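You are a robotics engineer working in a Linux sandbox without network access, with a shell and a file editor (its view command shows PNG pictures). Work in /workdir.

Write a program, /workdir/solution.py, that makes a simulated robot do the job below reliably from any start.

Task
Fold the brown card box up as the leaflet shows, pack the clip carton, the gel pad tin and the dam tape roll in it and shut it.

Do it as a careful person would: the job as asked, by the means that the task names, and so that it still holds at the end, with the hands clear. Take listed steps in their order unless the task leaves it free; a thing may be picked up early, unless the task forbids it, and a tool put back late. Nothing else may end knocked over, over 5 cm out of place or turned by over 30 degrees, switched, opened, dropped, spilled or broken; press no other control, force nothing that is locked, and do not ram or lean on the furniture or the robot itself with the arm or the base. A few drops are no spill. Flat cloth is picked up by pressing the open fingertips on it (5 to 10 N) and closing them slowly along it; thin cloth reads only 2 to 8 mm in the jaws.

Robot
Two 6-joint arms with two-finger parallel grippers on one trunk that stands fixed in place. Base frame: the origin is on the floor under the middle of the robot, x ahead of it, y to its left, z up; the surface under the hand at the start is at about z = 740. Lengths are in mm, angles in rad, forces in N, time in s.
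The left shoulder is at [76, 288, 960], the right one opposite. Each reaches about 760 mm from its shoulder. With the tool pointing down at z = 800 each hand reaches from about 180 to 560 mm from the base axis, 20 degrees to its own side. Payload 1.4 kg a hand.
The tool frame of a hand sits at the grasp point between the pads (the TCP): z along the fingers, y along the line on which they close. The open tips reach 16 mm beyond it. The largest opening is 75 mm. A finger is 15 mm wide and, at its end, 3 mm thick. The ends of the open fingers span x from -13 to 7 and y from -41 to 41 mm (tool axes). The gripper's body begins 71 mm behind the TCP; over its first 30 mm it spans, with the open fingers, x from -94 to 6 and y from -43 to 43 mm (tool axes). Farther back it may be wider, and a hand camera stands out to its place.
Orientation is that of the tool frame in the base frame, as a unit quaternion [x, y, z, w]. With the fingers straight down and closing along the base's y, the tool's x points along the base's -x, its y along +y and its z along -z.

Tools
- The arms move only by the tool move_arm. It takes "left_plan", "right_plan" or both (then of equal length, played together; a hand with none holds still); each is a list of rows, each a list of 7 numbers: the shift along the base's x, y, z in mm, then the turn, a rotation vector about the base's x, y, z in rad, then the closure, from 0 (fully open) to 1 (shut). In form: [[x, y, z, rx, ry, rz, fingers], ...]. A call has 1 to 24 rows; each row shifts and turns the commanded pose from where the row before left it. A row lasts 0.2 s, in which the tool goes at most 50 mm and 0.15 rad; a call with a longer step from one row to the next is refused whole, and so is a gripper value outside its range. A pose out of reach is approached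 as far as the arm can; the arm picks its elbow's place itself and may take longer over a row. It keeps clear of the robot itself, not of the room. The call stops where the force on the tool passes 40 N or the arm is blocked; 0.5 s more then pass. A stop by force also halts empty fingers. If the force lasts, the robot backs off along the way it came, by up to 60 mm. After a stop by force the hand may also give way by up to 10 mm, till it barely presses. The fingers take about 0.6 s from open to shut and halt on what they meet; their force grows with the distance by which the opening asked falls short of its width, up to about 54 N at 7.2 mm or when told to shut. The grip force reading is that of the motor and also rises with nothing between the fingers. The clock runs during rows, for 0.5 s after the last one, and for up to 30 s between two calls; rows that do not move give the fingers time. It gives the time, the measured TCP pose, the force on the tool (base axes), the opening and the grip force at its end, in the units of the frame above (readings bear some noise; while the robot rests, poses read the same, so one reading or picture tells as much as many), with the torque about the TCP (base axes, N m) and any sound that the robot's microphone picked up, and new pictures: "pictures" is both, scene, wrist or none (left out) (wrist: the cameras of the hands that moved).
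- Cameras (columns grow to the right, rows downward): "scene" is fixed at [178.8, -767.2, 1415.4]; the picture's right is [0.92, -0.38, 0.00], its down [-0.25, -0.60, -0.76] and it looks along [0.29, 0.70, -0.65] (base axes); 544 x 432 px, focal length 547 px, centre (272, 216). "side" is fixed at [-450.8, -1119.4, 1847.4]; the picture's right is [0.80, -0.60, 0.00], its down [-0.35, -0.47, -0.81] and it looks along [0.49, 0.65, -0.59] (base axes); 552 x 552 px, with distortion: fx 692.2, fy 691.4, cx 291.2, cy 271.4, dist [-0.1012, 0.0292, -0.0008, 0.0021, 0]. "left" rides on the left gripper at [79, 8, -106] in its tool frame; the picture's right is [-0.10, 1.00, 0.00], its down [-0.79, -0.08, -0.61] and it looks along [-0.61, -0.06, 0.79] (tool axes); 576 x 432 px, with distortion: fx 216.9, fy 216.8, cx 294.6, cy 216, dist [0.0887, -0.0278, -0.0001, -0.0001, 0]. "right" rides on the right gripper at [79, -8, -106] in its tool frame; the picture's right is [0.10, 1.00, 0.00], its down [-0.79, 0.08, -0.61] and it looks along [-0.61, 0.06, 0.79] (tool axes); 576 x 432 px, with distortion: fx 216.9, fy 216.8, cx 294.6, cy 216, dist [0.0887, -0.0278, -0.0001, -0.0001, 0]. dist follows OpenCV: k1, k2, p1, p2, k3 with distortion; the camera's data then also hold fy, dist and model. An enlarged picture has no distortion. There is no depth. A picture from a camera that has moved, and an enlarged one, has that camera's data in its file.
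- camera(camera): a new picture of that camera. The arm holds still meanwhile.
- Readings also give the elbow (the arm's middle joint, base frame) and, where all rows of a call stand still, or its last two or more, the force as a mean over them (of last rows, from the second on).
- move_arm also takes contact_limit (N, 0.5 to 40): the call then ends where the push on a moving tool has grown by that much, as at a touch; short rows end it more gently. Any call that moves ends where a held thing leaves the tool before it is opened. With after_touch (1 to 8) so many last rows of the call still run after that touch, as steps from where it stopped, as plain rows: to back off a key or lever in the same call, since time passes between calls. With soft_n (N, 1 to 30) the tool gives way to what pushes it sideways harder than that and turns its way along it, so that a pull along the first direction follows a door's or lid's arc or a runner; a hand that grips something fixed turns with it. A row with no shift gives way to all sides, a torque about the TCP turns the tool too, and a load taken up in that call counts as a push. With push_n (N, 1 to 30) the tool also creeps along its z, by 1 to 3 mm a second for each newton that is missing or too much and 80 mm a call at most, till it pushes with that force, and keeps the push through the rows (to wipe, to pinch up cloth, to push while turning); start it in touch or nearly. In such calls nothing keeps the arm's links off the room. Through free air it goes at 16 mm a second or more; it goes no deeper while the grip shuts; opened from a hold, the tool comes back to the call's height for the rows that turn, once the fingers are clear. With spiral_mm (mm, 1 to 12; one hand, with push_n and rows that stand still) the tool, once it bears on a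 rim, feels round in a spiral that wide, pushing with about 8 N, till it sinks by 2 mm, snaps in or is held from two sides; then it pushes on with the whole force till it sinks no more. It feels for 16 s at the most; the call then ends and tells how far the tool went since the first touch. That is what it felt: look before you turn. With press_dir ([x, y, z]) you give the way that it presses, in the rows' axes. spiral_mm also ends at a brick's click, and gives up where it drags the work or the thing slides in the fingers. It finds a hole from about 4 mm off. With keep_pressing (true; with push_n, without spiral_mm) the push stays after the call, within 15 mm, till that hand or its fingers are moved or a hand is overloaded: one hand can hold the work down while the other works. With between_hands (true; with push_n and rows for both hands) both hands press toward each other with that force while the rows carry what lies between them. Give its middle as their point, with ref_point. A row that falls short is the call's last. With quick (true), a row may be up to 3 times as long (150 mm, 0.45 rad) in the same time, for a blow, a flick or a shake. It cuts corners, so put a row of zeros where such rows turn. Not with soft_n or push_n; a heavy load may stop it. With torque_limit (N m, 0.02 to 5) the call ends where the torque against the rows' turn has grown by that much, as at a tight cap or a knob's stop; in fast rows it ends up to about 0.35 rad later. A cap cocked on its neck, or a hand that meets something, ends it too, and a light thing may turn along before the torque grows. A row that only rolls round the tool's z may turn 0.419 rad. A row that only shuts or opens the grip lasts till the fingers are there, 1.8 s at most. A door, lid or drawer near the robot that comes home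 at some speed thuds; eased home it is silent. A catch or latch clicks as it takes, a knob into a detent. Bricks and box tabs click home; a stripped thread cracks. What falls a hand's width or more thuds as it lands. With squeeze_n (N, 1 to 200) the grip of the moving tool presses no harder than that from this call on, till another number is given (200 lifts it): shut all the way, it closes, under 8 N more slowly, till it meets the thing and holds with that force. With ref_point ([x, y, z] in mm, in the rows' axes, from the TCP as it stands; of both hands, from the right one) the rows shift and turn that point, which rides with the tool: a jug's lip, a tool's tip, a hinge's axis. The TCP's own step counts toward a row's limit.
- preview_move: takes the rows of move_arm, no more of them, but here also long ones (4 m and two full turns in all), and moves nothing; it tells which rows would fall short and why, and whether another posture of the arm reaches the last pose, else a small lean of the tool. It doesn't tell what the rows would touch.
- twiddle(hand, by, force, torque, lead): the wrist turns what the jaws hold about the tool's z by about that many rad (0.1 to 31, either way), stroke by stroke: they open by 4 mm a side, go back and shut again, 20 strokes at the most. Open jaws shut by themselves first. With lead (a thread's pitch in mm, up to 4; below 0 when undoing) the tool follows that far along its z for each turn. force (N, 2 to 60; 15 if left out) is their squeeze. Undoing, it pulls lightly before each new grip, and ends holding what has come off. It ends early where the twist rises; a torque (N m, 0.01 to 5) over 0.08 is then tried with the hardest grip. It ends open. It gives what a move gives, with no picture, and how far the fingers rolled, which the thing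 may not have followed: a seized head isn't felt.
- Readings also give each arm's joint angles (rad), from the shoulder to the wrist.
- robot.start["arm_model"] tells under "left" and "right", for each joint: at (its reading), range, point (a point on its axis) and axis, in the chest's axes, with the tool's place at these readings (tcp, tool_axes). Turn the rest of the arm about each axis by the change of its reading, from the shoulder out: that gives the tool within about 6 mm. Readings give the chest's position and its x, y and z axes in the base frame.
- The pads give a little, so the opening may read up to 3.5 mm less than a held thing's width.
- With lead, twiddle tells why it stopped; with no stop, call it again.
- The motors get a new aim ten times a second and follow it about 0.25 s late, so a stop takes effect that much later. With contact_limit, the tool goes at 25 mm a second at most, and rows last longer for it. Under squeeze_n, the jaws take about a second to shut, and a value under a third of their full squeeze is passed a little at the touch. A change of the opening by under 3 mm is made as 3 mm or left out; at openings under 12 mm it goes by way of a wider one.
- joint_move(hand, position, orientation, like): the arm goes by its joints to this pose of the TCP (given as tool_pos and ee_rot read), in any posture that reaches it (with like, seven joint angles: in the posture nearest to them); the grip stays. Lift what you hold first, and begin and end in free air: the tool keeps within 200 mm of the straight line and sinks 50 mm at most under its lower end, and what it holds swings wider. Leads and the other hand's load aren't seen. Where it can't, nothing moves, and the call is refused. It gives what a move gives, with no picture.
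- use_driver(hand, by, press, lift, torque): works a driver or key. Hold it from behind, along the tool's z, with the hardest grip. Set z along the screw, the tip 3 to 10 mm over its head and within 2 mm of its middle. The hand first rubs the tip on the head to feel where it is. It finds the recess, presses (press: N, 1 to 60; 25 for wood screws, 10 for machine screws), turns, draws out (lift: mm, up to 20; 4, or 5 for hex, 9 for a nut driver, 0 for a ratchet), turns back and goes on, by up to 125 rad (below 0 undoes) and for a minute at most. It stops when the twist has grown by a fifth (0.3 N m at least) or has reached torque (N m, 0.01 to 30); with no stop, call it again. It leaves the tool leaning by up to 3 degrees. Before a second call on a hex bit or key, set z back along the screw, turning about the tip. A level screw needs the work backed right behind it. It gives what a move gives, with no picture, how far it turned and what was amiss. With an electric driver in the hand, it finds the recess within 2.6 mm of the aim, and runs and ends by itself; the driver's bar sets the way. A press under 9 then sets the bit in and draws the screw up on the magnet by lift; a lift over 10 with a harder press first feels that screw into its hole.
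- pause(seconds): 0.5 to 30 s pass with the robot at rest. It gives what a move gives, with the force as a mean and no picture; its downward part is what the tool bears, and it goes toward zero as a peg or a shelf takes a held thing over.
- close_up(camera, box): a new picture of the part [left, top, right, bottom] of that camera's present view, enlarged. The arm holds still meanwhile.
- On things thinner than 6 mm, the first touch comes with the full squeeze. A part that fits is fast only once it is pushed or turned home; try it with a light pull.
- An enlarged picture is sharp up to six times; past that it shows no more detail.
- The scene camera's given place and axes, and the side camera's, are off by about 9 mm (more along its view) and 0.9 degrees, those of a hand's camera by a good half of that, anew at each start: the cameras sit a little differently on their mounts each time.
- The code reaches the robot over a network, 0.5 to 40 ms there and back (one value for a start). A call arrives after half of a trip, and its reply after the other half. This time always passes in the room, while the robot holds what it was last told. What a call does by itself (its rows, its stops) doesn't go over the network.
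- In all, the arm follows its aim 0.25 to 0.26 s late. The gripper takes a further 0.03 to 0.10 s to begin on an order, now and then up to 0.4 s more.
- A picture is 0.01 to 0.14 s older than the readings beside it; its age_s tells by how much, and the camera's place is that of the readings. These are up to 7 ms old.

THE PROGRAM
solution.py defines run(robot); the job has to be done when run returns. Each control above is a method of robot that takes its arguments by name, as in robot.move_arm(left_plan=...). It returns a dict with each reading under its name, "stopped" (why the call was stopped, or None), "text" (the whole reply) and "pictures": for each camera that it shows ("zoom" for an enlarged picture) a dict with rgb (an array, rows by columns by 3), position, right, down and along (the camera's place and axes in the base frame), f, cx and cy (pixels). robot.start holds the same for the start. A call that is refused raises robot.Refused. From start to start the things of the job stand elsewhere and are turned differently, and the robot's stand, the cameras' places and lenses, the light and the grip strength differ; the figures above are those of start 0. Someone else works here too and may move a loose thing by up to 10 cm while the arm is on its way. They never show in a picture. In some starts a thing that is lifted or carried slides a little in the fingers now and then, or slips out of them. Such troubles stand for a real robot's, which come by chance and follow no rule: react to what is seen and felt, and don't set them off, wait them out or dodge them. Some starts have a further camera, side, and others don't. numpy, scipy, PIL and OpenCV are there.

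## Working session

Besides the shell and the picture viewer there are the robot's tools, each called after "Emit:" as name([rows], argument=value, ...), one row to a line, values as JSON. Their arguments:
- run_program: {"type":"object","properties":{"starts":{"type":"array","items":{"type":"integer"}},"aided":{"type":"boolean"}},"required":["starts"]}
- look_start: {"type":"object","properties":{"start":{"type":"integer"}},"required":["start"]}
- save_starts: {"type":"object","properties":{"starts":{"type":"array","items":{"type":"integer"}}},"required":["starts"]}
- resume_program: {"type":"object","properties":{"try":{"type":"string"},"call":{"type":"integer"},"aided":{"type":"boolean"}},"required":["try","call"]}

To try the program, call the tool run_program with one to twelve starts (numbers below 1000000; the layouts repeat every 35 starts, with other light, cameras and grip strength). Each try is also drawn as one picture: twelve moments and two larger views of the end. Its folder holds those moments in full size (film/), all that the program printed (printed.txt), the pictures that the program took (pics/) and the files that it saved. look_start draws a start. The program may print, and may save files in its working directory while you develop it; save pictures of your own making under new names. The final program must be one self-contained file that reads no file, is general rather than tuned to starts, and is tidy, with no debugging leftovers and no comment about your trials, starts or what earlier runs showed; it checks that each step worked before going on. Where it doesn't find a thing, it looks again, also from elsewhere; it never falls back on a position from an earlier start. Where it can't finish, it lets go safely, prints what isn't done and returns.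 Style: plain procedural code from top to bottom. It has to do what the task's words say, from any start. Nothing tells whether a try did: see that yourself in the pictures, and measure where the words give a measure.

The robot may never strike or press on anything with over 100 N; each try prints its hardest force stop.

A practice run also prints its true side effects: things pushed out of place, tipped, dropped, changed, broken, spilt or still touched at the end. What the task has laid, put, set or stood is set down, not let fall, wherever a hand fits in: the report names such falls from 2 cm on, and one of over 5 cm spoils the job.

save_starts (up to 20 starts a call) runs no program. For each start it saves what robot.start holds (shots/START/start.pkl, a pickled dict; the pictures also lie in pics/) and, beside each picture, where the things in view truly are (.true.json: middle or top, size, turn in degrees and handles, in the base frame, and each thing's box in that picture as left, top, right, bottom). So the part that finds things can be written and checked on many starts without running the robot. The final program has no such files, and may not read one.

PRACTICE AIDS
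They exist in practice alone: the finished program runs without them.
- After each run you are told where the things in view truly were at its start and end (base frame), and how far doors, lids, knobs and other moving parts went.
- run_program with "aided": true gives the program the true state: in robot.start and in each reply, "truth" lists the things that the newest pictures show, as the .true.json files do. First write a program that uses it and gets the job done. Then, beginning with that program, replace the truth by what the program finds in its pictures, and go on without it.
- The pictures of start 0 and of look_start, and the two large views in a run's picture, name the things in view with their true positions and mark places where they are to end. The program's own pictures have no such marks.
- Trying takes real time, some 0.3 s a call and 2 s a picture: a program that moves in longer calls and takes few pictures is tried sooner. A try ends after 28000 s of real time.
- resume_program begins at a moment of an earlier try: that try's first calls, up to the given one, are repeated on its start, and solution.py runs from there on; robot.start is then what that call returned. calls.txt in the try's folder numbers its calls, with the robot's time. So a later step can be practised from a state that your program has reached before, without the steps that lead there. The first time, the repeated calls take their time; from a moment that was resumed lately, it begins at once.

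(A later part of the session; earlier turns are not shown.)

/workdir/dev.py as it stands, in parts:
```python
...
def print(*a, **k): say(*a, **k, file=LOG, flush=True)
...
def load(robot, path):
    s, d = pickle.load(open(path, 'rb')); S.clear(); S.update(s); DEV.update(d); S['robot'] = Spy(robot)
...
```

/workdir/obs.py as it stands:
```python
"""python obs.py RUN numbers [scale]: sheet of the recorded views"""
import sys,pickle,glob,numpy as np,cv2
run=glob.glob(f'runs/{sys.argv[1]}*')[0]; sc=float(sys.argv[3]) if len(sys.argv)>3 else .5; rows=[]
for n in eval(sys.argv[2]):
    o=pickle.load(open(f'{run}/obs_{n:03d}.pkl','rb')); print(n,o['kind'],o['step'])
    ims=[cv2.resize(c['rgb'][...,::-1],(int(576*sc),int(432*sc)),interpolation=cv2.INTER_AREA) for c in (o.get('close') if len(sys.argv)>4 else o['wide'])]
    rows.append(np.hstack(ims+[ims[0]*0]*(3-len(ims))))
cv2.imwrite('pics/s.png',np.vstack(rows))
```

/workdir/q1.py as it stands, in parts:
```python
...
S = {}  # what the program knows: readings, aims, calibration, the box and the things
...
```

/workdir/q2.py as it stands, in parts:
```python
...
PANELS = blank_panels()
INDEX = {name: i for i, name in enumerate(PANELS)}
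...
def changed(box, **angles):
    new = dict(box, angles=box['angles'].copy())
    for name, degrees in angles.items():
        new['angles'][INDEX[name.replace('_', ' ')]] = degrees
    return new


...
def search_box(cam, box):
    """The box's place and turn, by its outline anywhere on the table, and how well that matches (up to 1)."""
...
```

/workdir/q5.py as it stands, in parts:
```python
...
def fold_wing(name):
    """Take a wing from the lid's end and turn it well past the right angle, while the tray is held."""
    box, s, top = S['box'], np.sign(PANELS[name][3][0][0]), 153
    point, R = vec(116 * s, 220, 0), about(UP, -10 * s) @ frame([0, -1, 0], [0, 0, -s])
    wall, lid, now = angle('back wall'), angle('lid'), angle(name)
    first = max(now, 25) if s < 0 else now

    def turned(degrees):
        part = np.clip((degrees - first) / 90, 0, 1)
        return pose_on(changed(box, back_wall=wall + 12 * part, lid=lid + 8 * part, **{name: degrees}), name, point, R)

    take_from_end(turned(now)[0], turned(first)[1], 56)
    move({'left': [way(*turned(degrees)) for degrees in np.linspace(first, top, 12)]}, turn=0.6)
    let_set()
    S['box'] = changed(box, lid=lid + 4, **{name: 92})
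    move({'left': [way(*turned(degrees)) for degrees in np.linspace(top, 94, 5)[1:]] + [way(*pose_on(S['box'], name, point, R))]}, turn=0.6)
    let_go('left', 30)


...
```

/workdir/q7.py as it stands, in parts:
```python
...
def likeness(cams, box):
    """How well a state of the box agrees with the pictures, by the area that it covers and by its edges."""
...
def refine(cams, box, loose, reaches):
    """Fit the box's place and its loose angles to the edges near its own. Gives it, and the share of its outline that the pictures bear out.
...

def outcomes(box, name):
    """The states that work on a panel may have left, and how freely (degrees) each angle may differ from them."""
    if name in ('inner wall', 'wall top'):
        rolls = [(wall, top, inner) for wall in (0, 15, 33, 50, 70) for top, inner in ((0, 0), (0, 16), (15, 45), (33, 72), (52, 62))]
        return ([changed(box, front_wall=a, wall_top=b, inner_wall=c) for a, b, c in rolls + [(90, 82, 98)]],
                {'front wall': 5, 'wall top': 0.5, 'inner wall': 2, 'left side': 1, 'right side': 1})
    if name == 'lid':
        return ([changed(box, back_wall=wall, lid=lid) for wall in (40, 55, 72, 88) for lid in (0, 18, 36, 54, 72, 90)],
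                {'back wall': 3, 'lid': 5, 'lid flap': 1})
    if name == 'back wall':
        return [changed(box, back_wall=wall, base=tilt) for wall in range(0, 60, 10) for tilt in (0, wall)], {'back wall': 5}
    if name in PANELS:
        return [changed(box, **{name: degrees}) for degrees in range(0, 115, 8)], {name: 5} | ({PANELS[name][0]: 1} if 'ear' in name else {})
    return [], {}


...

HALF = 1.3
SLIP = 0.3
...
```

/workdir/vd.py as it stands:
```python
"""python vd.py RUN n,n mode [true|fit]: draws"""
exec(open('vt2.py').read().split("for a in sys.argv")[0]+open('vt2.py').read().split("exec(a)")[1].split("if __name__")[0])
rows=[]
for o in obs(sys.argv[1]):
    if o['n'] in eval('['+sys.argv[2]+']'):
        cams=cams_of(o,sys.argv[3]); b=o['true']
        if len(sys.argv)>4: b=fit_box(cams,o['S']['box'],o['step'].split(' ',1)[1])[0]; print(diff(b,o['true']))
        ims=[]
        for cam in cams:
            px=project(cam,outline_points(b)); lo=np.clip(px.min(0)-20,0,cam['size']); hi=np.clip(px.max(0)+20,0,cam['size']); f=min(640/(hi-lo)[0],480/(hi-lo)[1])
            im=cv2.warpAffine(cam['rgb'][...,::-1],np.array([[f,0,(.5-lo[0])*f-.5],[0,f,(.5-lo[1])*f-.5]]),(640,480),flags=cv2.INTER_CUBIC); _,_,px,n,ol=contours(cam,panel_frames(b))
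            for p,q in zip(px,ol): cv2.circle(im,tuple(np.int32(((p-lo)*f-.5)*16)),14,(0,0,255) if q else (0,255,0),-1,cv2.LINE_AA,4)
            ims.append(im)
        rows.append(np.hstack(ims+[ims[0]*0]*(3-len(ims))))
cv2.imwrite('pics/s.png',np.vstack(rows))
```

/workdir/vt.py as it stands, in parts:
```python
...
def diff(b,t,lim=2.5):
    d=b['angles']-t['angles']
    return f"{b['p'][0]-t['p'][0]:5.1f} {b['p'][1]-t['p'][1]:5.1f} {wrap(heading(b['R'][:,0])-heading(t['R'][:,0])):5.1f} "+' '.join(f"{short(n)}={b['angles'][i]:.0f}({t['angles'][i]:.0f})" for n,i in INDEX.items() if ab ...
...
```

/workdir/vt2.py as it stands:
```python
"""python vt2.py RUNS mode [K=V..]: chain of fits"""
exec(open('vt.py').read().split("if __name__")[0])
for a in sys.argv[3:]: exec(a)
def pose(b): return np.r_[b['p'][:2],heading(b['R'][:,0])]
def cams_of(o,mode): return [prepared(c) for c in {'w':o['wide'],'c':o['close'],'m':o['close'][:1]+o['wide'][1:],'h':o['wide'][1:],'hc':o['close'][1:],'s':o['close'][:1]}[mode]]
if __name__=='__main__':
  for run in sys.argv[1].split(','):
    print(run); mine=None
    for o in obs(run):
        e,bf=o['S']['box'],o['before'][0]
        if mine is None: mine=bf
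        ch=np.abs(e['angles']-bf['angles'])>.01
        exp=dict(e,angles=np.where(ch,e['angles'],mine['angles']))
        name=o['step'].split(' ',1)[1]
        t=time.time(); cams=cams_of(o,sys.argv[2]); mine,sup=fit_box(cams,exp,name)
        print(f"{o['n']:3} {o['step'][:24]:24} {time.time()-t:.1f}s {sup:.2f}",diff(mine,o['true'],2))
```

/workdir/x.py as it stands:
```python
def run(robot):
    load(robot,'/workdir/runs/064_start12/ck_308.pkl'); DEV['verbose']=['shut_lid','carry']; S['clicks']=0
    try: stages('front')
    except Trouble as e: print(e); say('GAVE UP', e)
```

View /workdir/pics/s.png

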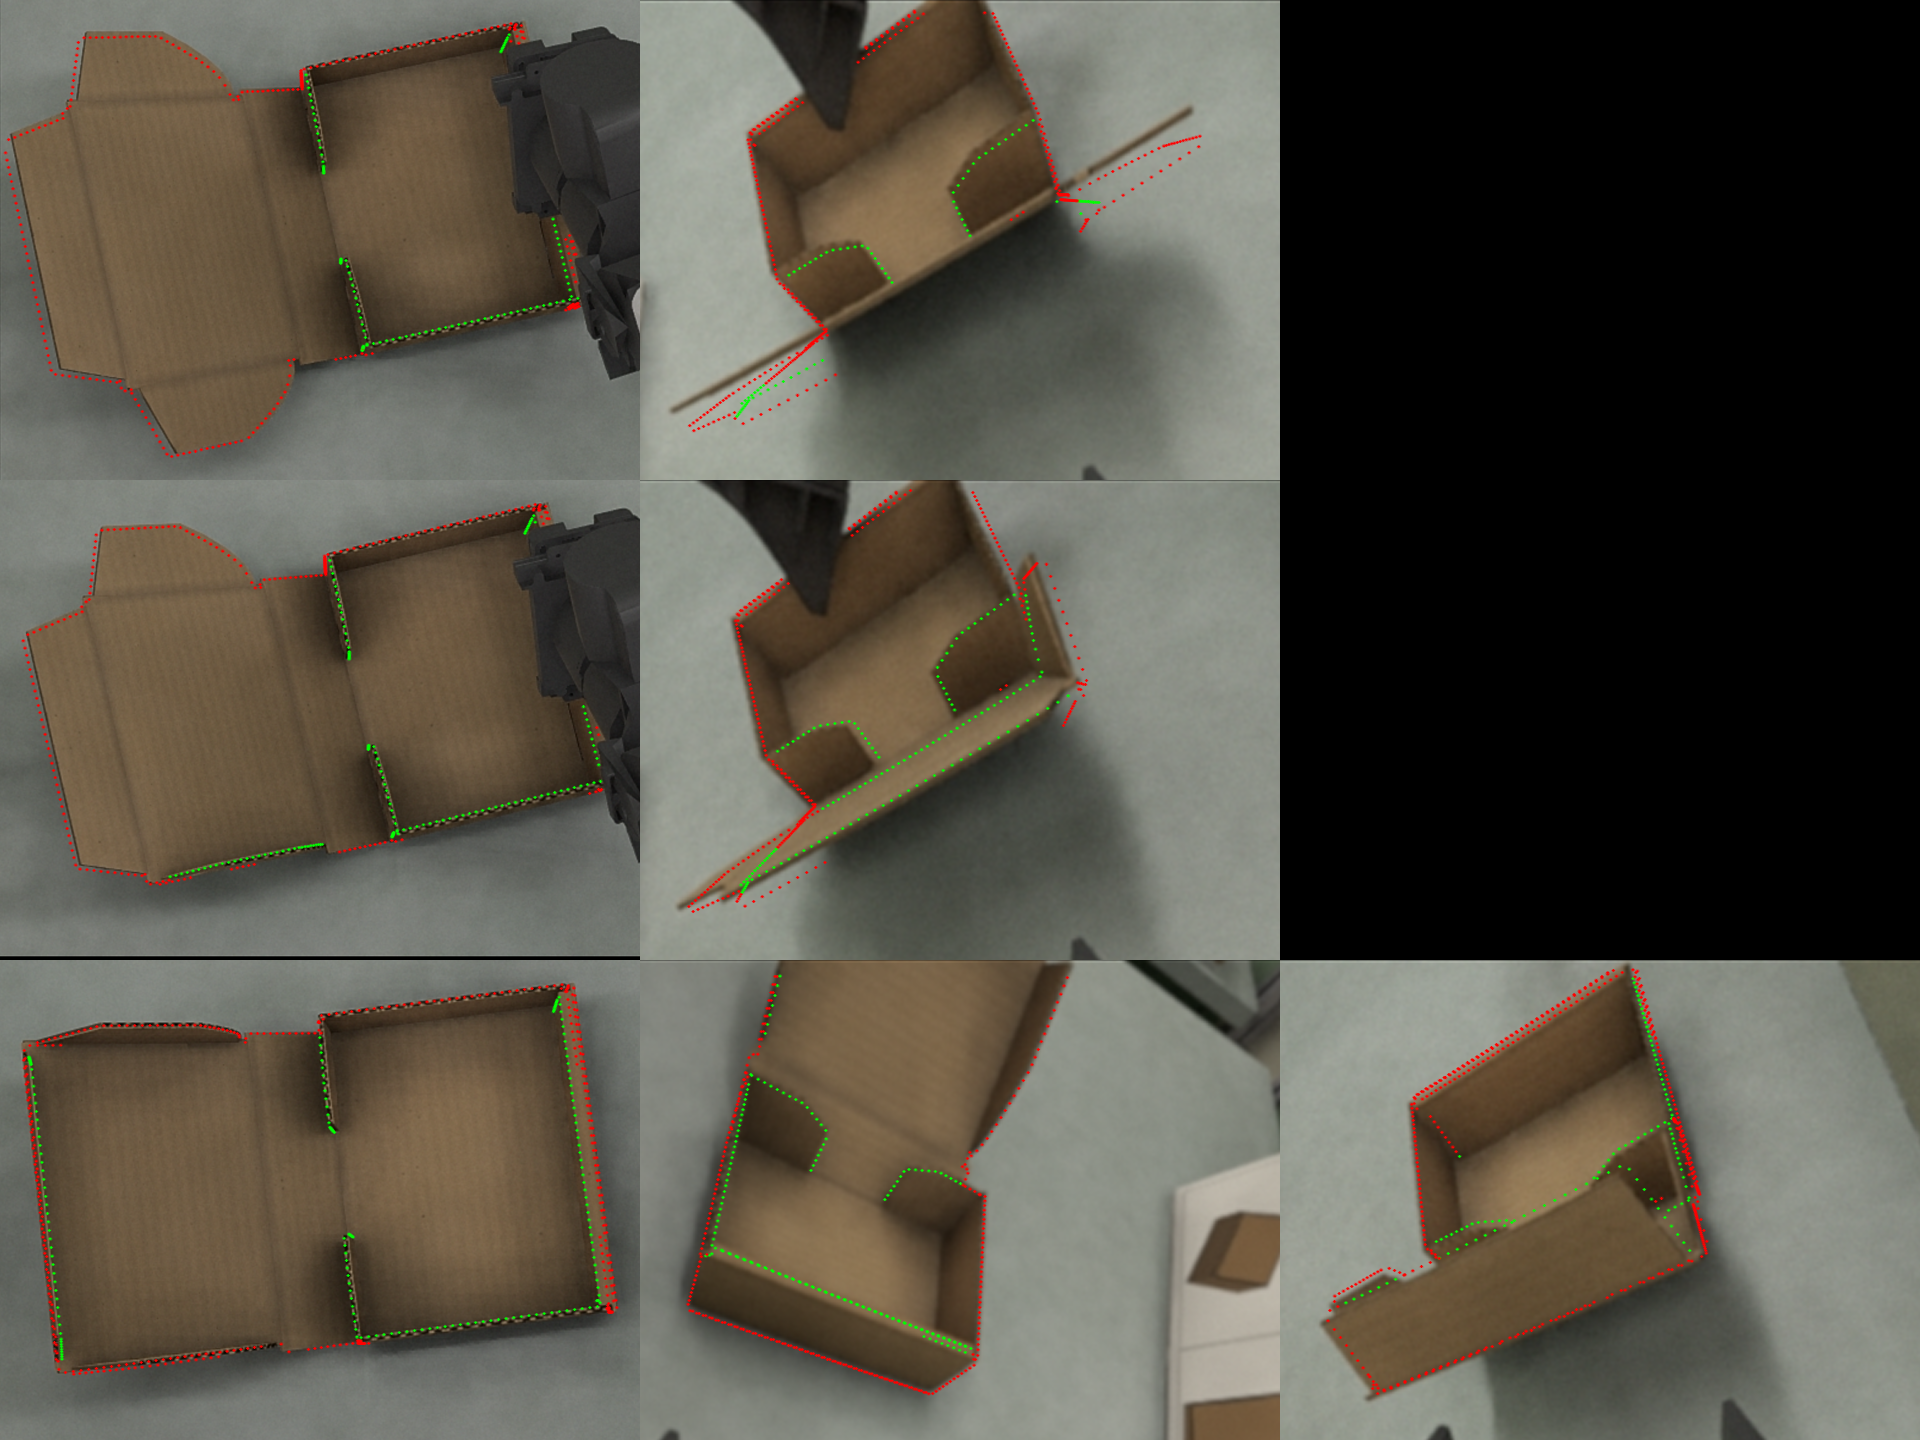

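```bash
cd /workdir && python - <<'E'
s=open('q7.py').read()
a=s.index('def outcomes('); b=s.index('HALF = 1.3')
s=s[:a]+'''def outcomes(box, step, name):
    """The states that a step may have left, and how freely (degrees) each angle may differ from them."""
    if step is roll_front or step is press_tabs:
        rolls = [(wall, top, inner) for wall in (0, 15, 33, 50, 70) for top, inner in ((0, 0), (0, 16), (15, 45), (33, 72), (52, 62))]
        return ([changed(box, front_wall=a, wall_top=b, inner_wall=c) for a, b, c in rolls + [(90, 82, 98)]],
                {} if S['locked'] else {'front wall': 5, 'wall top': 0.3, 'inner wall': 0.5, 'left side': 1, 'right side': 1})
    if step is shut_lid:
        return ([changed(box, back_wall=wall, lid=lid) for wall in (40, 55, 72, 88) for lid in (0, 18, 36, 54, 72, 90)],
                {'back wall': 3, 'lid': 5, 'lid flap': 1})
    if step is raise_back:
        return [changed(box, back_wall=wall, base=tilt) for wall in range(0, 60, 10) for tilt in (0, wall)], {'back wall': 5}
    if step in (pry_up, push_over, fold_ear, fold_wing, fold_flap):
        parent = PANELS[name][0]
        return [changed(box, **{name: degrees}) for degrees in range(0, 115, 8)], {name: 5} | ({parent: 0.5} if step in (fold_ear, fold_flap) else {})
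    return [], {}


def swaying(box):
    """The angles that change unasked once the lid is raised: it sways, and the tray may rock onto the back wall."""
    return {name: 3 for name in ('base', 'back wall') if box['angles'][INDEX[name]] > 20}


def fit_box(cams, expected, step, name):
    """The state of the box that the pictures show, starting from the expected one, and the share of its outline that they bear out."""
    box, share = refine(cams, expected, swaying(expected), (16, 10, 6, 4))
    guesses = [expected, box]
    if share < 0.45:
        guesses.append(refine(cams, search_box(cams[0], expected)[0], swaying(expected), (10, 6, 4))[0])
    box = max(guesses, key=lambda guess: likeness(cams, guess))
    guesses, loose = outcomes(box, step, name)
    if swaying(box):
        guesses += [changed(box, base=tilt) for tilt in (0, box['angles'][INDEX['back wall']])]
    guesses = [box] + sorted(guesses, key=lambda guess: -likeness(cams, guess))[:2]
    fits = [refine(cams, guess, swaying(guess) | loose, (8, 5, 3, 3)) for guess in guesses]
    if DEBUG: print([(diff(f[0], o['true']), round(likeness(cams, f[0]))) for f in fits])
    return max(fits, key=lambda fit: likeness(cams, fit[0]))


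DEBUG = 0
'''+s[b:]
open('q7.py','w').write(s)
s=open('vt2.py').read()
s=s.replace("mine,sup=fit_box(cams,exp,name)","S['locked']='press' in o['step'] or S.get('locked') or run[:2]=='07' and o['n']>24; mine,sup=fit_box(cams,exp,globals()[o['step'].split()[0]],name)")
open('vt2.py','w').write(s)
s=open('vd.py').read()
s=s.replace("o['S']['box'],o['step']","o['S']['box'],globals()[o['step'].split()[0]],o['step']")
open('vd.py','w').write(s)
E
python vt2.py 064_start12,072_start12,070_start12,063_start4 m
```

```text
064_start12
  3 set_aside clip carton    0.7s 0.76   0.3   0.8  -0.3 
  6 set_aside gel pad tin    0.7s 0.67  -0.3   0.9  -0.2 
  9 set_aside dam tape roll  0.8s 0.75   0.9   1.3  -0.3 
 11 slide_blank [320.   0. - 0.8s 0.75   0.9   1.2  -0.5 
 12 pry_up left side         1.9s 0.78   0.3   1.7  -0.2 
 13 push_over left side      1.8s 0.75   1.3   1.3  -0.3 
 14 pry_up right side        2.0s 0.79   1.3   1.2  -0.1 
 15 push_over right side     1.9s 0.77   2.0   1.1  -0.2 
 16 shift_by_side [358.   0. 0.8s 0.81   1.2   1.0  -0.4 
 17 fold_ear left back ear   2.0s 0.82   1.7   0.9  -0.5 
 18 fold_ear right back ear  2.0s 0.84   1.9   0.9  -0.4 
 19 fold_ear right back ear  1.7s 0.84   1.4   0.9  -0.4 
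 20 fold_ear left front ear  1.9s 0.83   1.3   0.5  -0.3 
 21 fold_ear right front ear 2.1s 0.85   1.8   0.3   0.0 rfe=83(81)
 22 fold_ear right front ear 1.8s 0.86   1.4   1.1  -0.6 rfe=94(90)
 23 pry_up inner wall        1.9s 0.86   0.9   0.3  -0.5 iw=11(14) rfe=94(90)
 24 roll_front inner wall    4.9s 0.79   2.7   0.9   0.1 fw=50(52)
 25 shift_by_side [365.   0. 1.0s 0.69   2.1   0.6   0.1 rs=86(84)
 26 roll_front inner wall    2.5s 0.82   2.1   0.3  -0.0 
 27 roll_front inner wall    4.3s 0.78   2.6   0.4  -0.0 fw=13(17) wt=52(32) iw=62(80) rs=83(79) rfe=90(85)
 28 roll_front inner wall    4.7s 0.74   2.8   0.6  -0.2 wt=33(28) rs=83(79) rfe=90(84)
072_start12
 24 roll_front inner wall    4.8s 0.81   2.0   1.3  -0.3 
 25 press_tabs wall top      2.1s 0.81   1.4   0.9  -0.3 wt=82(89) iw=98(90)
 26 raise_back back wall     2.0s 0.77   1.1   0.9  -0.2 wt=82(89) iw=98(90)
 27 hold_front [ 440. -150.  1.1s 0.69   1.3  -2.5   0.0 wt=82(89) iw=98(92) bw=42(39)
 28 fold_wing left lid wing  1.5s 0.68   1.2  -0.7  -0.5 wt=82(89) iw=98(91) lid=4(-0)
 29 hold_front [ 400. -120.  1.1s 0.66   1.2  -0.4  -0.5 wt=82(89) iw=98(91) bw=35(38) lid=4(-0)
 30 fold_wing right lid wing 1.4s 0.63   1.8  -0.0  -0.3 wt=82(89) iw=98(91) bw=34(38) lid=4(-1)
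 31 shift_by_front [375. -30 1.8s 0.80   1.1   0.5  -0.5 wt=82(88) iw=98(91) bw=34(38) lid=4(-1)
 32 fold_flap lid flap       2.3s 0.72   0.9   1.1  -0.2 wt=82(88) iw=98(91) bw=35(38) lid=4(-0) lf=65(67)
 35 carry clip carton        1.4s 0.80   0.8   0.3  -0.4 wt=82(88) iw=98(91) bw=35(38) lid=4(-0) lf=65(67)
 39 carry gel pad tin        1.8s 0.80   0.5   0.3  -0.5 wt=82(88) iw=98(91) bw=35(38) lid=4(-0) lf=65(67)
 43 carry dam tape roll      1.8s 0.72   0.0   1.6  -0.2 wt=82(88) iw=98(91) bw=35(38) lid=4(-0)
 45 shut_lid lid             2.7s 0.78   1.7   0.9  -0.3 wt=82(88) iw=98(91) lf=90(88)
070_start12
 24 roll_front inner wall    2.6s 0.86   1.6   0.4  -0.3 wt=82(76) iw=98(103)
 25 press_tabs wall top      2.3s 0.87   1.0  -0.6  -0.4 
 26 raise_back back wall     2.1s 0.83   1.2   0.1  -0.4 
 27 hold_front [ 440. -150.  1.6s 0.76   0.8   0.2  -0.5 
 28 hold_front [ 440. -150.  1.6s 0.76  -0.1  -0.5  -0.6 
 29 hold_front [ 440. -150.  1.6s 0.77  -0.1  -0.6  -0.6 
 30 hold_front [ 440. -150.  1.5s 0.76   0.1  -0.4  -0.5 
063_start4
  4 set_aside clip carton    0.8s 0.79   0.2   1.0   0.7 
  7 set_aside gel pad tin    0.9s 0.80  -0.1   0.8   0.6 
 10 set_aside dam tape roll  0.8s 0.84   0.6   1.4   0.6 
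 12 slide_blank [320.   0. - 0.7s 0.89   0.9  -0.6   0.7 
 13 pry_up left side         1.6s 0.93  -0.0   0.9   0.5 
 14 push_over left side      1.8s 0.92   0.6   0.8   0.3 
 15 pry_up right side        1.8s 0.92   0.7   0.9   0.5 
 16 push_over right side     1.9s 0.83   0.4   0.4   0.7 
 17 shift_by_side [362.   0. 0.7s 0.87   0.6   0.5   0.4 
 18 fold_ear left back ear   1.8s 0.86   0.7   0.6   0.4 
 19 fold_ear right back ear  1.8s 0.65   0.8   0.6   0.8 rs=78(71) rbe=79(82)
 20 fold_ear right back ear  1.3s 0.64   1.2   0.4   0.9 rs=77(69) rbe=84(86)
 21 shift_by_side [362.   0. 0.6s 0.65   1.7   0.5   0.5 rs=77(69)
 22 fold_ear left front ear  1.7s 0.60   2.4   0.1   0.6 rs=77(69) lfe=88(90)
 23 fold_ear right front ear 3.8s 0.69   1.2   0.9   1.1 rs=75(69)
 24 shift_by_side [362.   0. 0.8s 0.68   2.0   1.1   0.7 rs=75(69) rfe=-3(-1)
 25 fold_ear right front ear 1.9s 0.75   1.6   0.9   1.1 rs=74(69)
 26 shift_by_side [362.   0. 0.7s 0.73   1.9   1.0   0.9 rs=74(69)
 27 fold_ear right front ear 3.5s 0.79   1.4   1.4   0.6 rs=72(69)
 28 shift_by_side [362.   0. 0.5s 0.76   2.0   0.6   0.5 rs=72(69)
 29 fold_ear right front ear 1.6s 0.83   1.0   0.9   0.7 rs=71(69)
```

```bash
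cd /workdir && sed -i "s/S\['box'\] = changed(box, lid=lid + 4, \*\*{name: 92})/S['box'] = changed(box, **{name: 90})/" q5.py && sed -i "s/({parent: 0.5} if step in (fold_ear, fold_flap) else {})/({parent: 1.5} if step is fold_ear else {})/" q7.py && python obs.py 064_start12 "[1,4,7,10]" 0.9 && cp pics/s.png pics/s1.png && python - <<'E'
import pickle,glob,numpy as np,cv2
ims=[]
for run in ['064_start12','072_start12','064_start8','063_start4']:
    for f in sorted(glob.glob(f'runs/{run}/obs_*.pkl')):
        o=pickle.load(open(f,'rb'))
        if o['kind']=='thing': ims.append(cv2.resize(o['wide'][0]['rgb'][...,::-1],(480,360),interpolation=cv2.INTER_AREA)); print(run,f[-7:-4],o['name'])
ims+= [ims[0]*0]*(-len(ims)%4)
cv2.imwrite('pics/s.png',np.vstack([np.hstack(ims[i:i+4]) for i in range(0,len(ims),4)]))
E
```

```text
1 things None
4 things set_aside clip carton
7 things set_aside gel pad tin
10 things set_aside dam tape roll
064_start12 002 clip carton
064_start12 005 gel pad tin
064_start12 008 dam tape roll
072_start12 034 clip carton
072_start12 038 gel pad tin
072_start12 042 dam tape roll
064_start8 002 clip carton
064_start8 005 gel pad tin
063_start4 002 clip carton
063_start4 003 clip carton
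063_start4 006 gel pad tin
063_start4 009 dam tape roll
```

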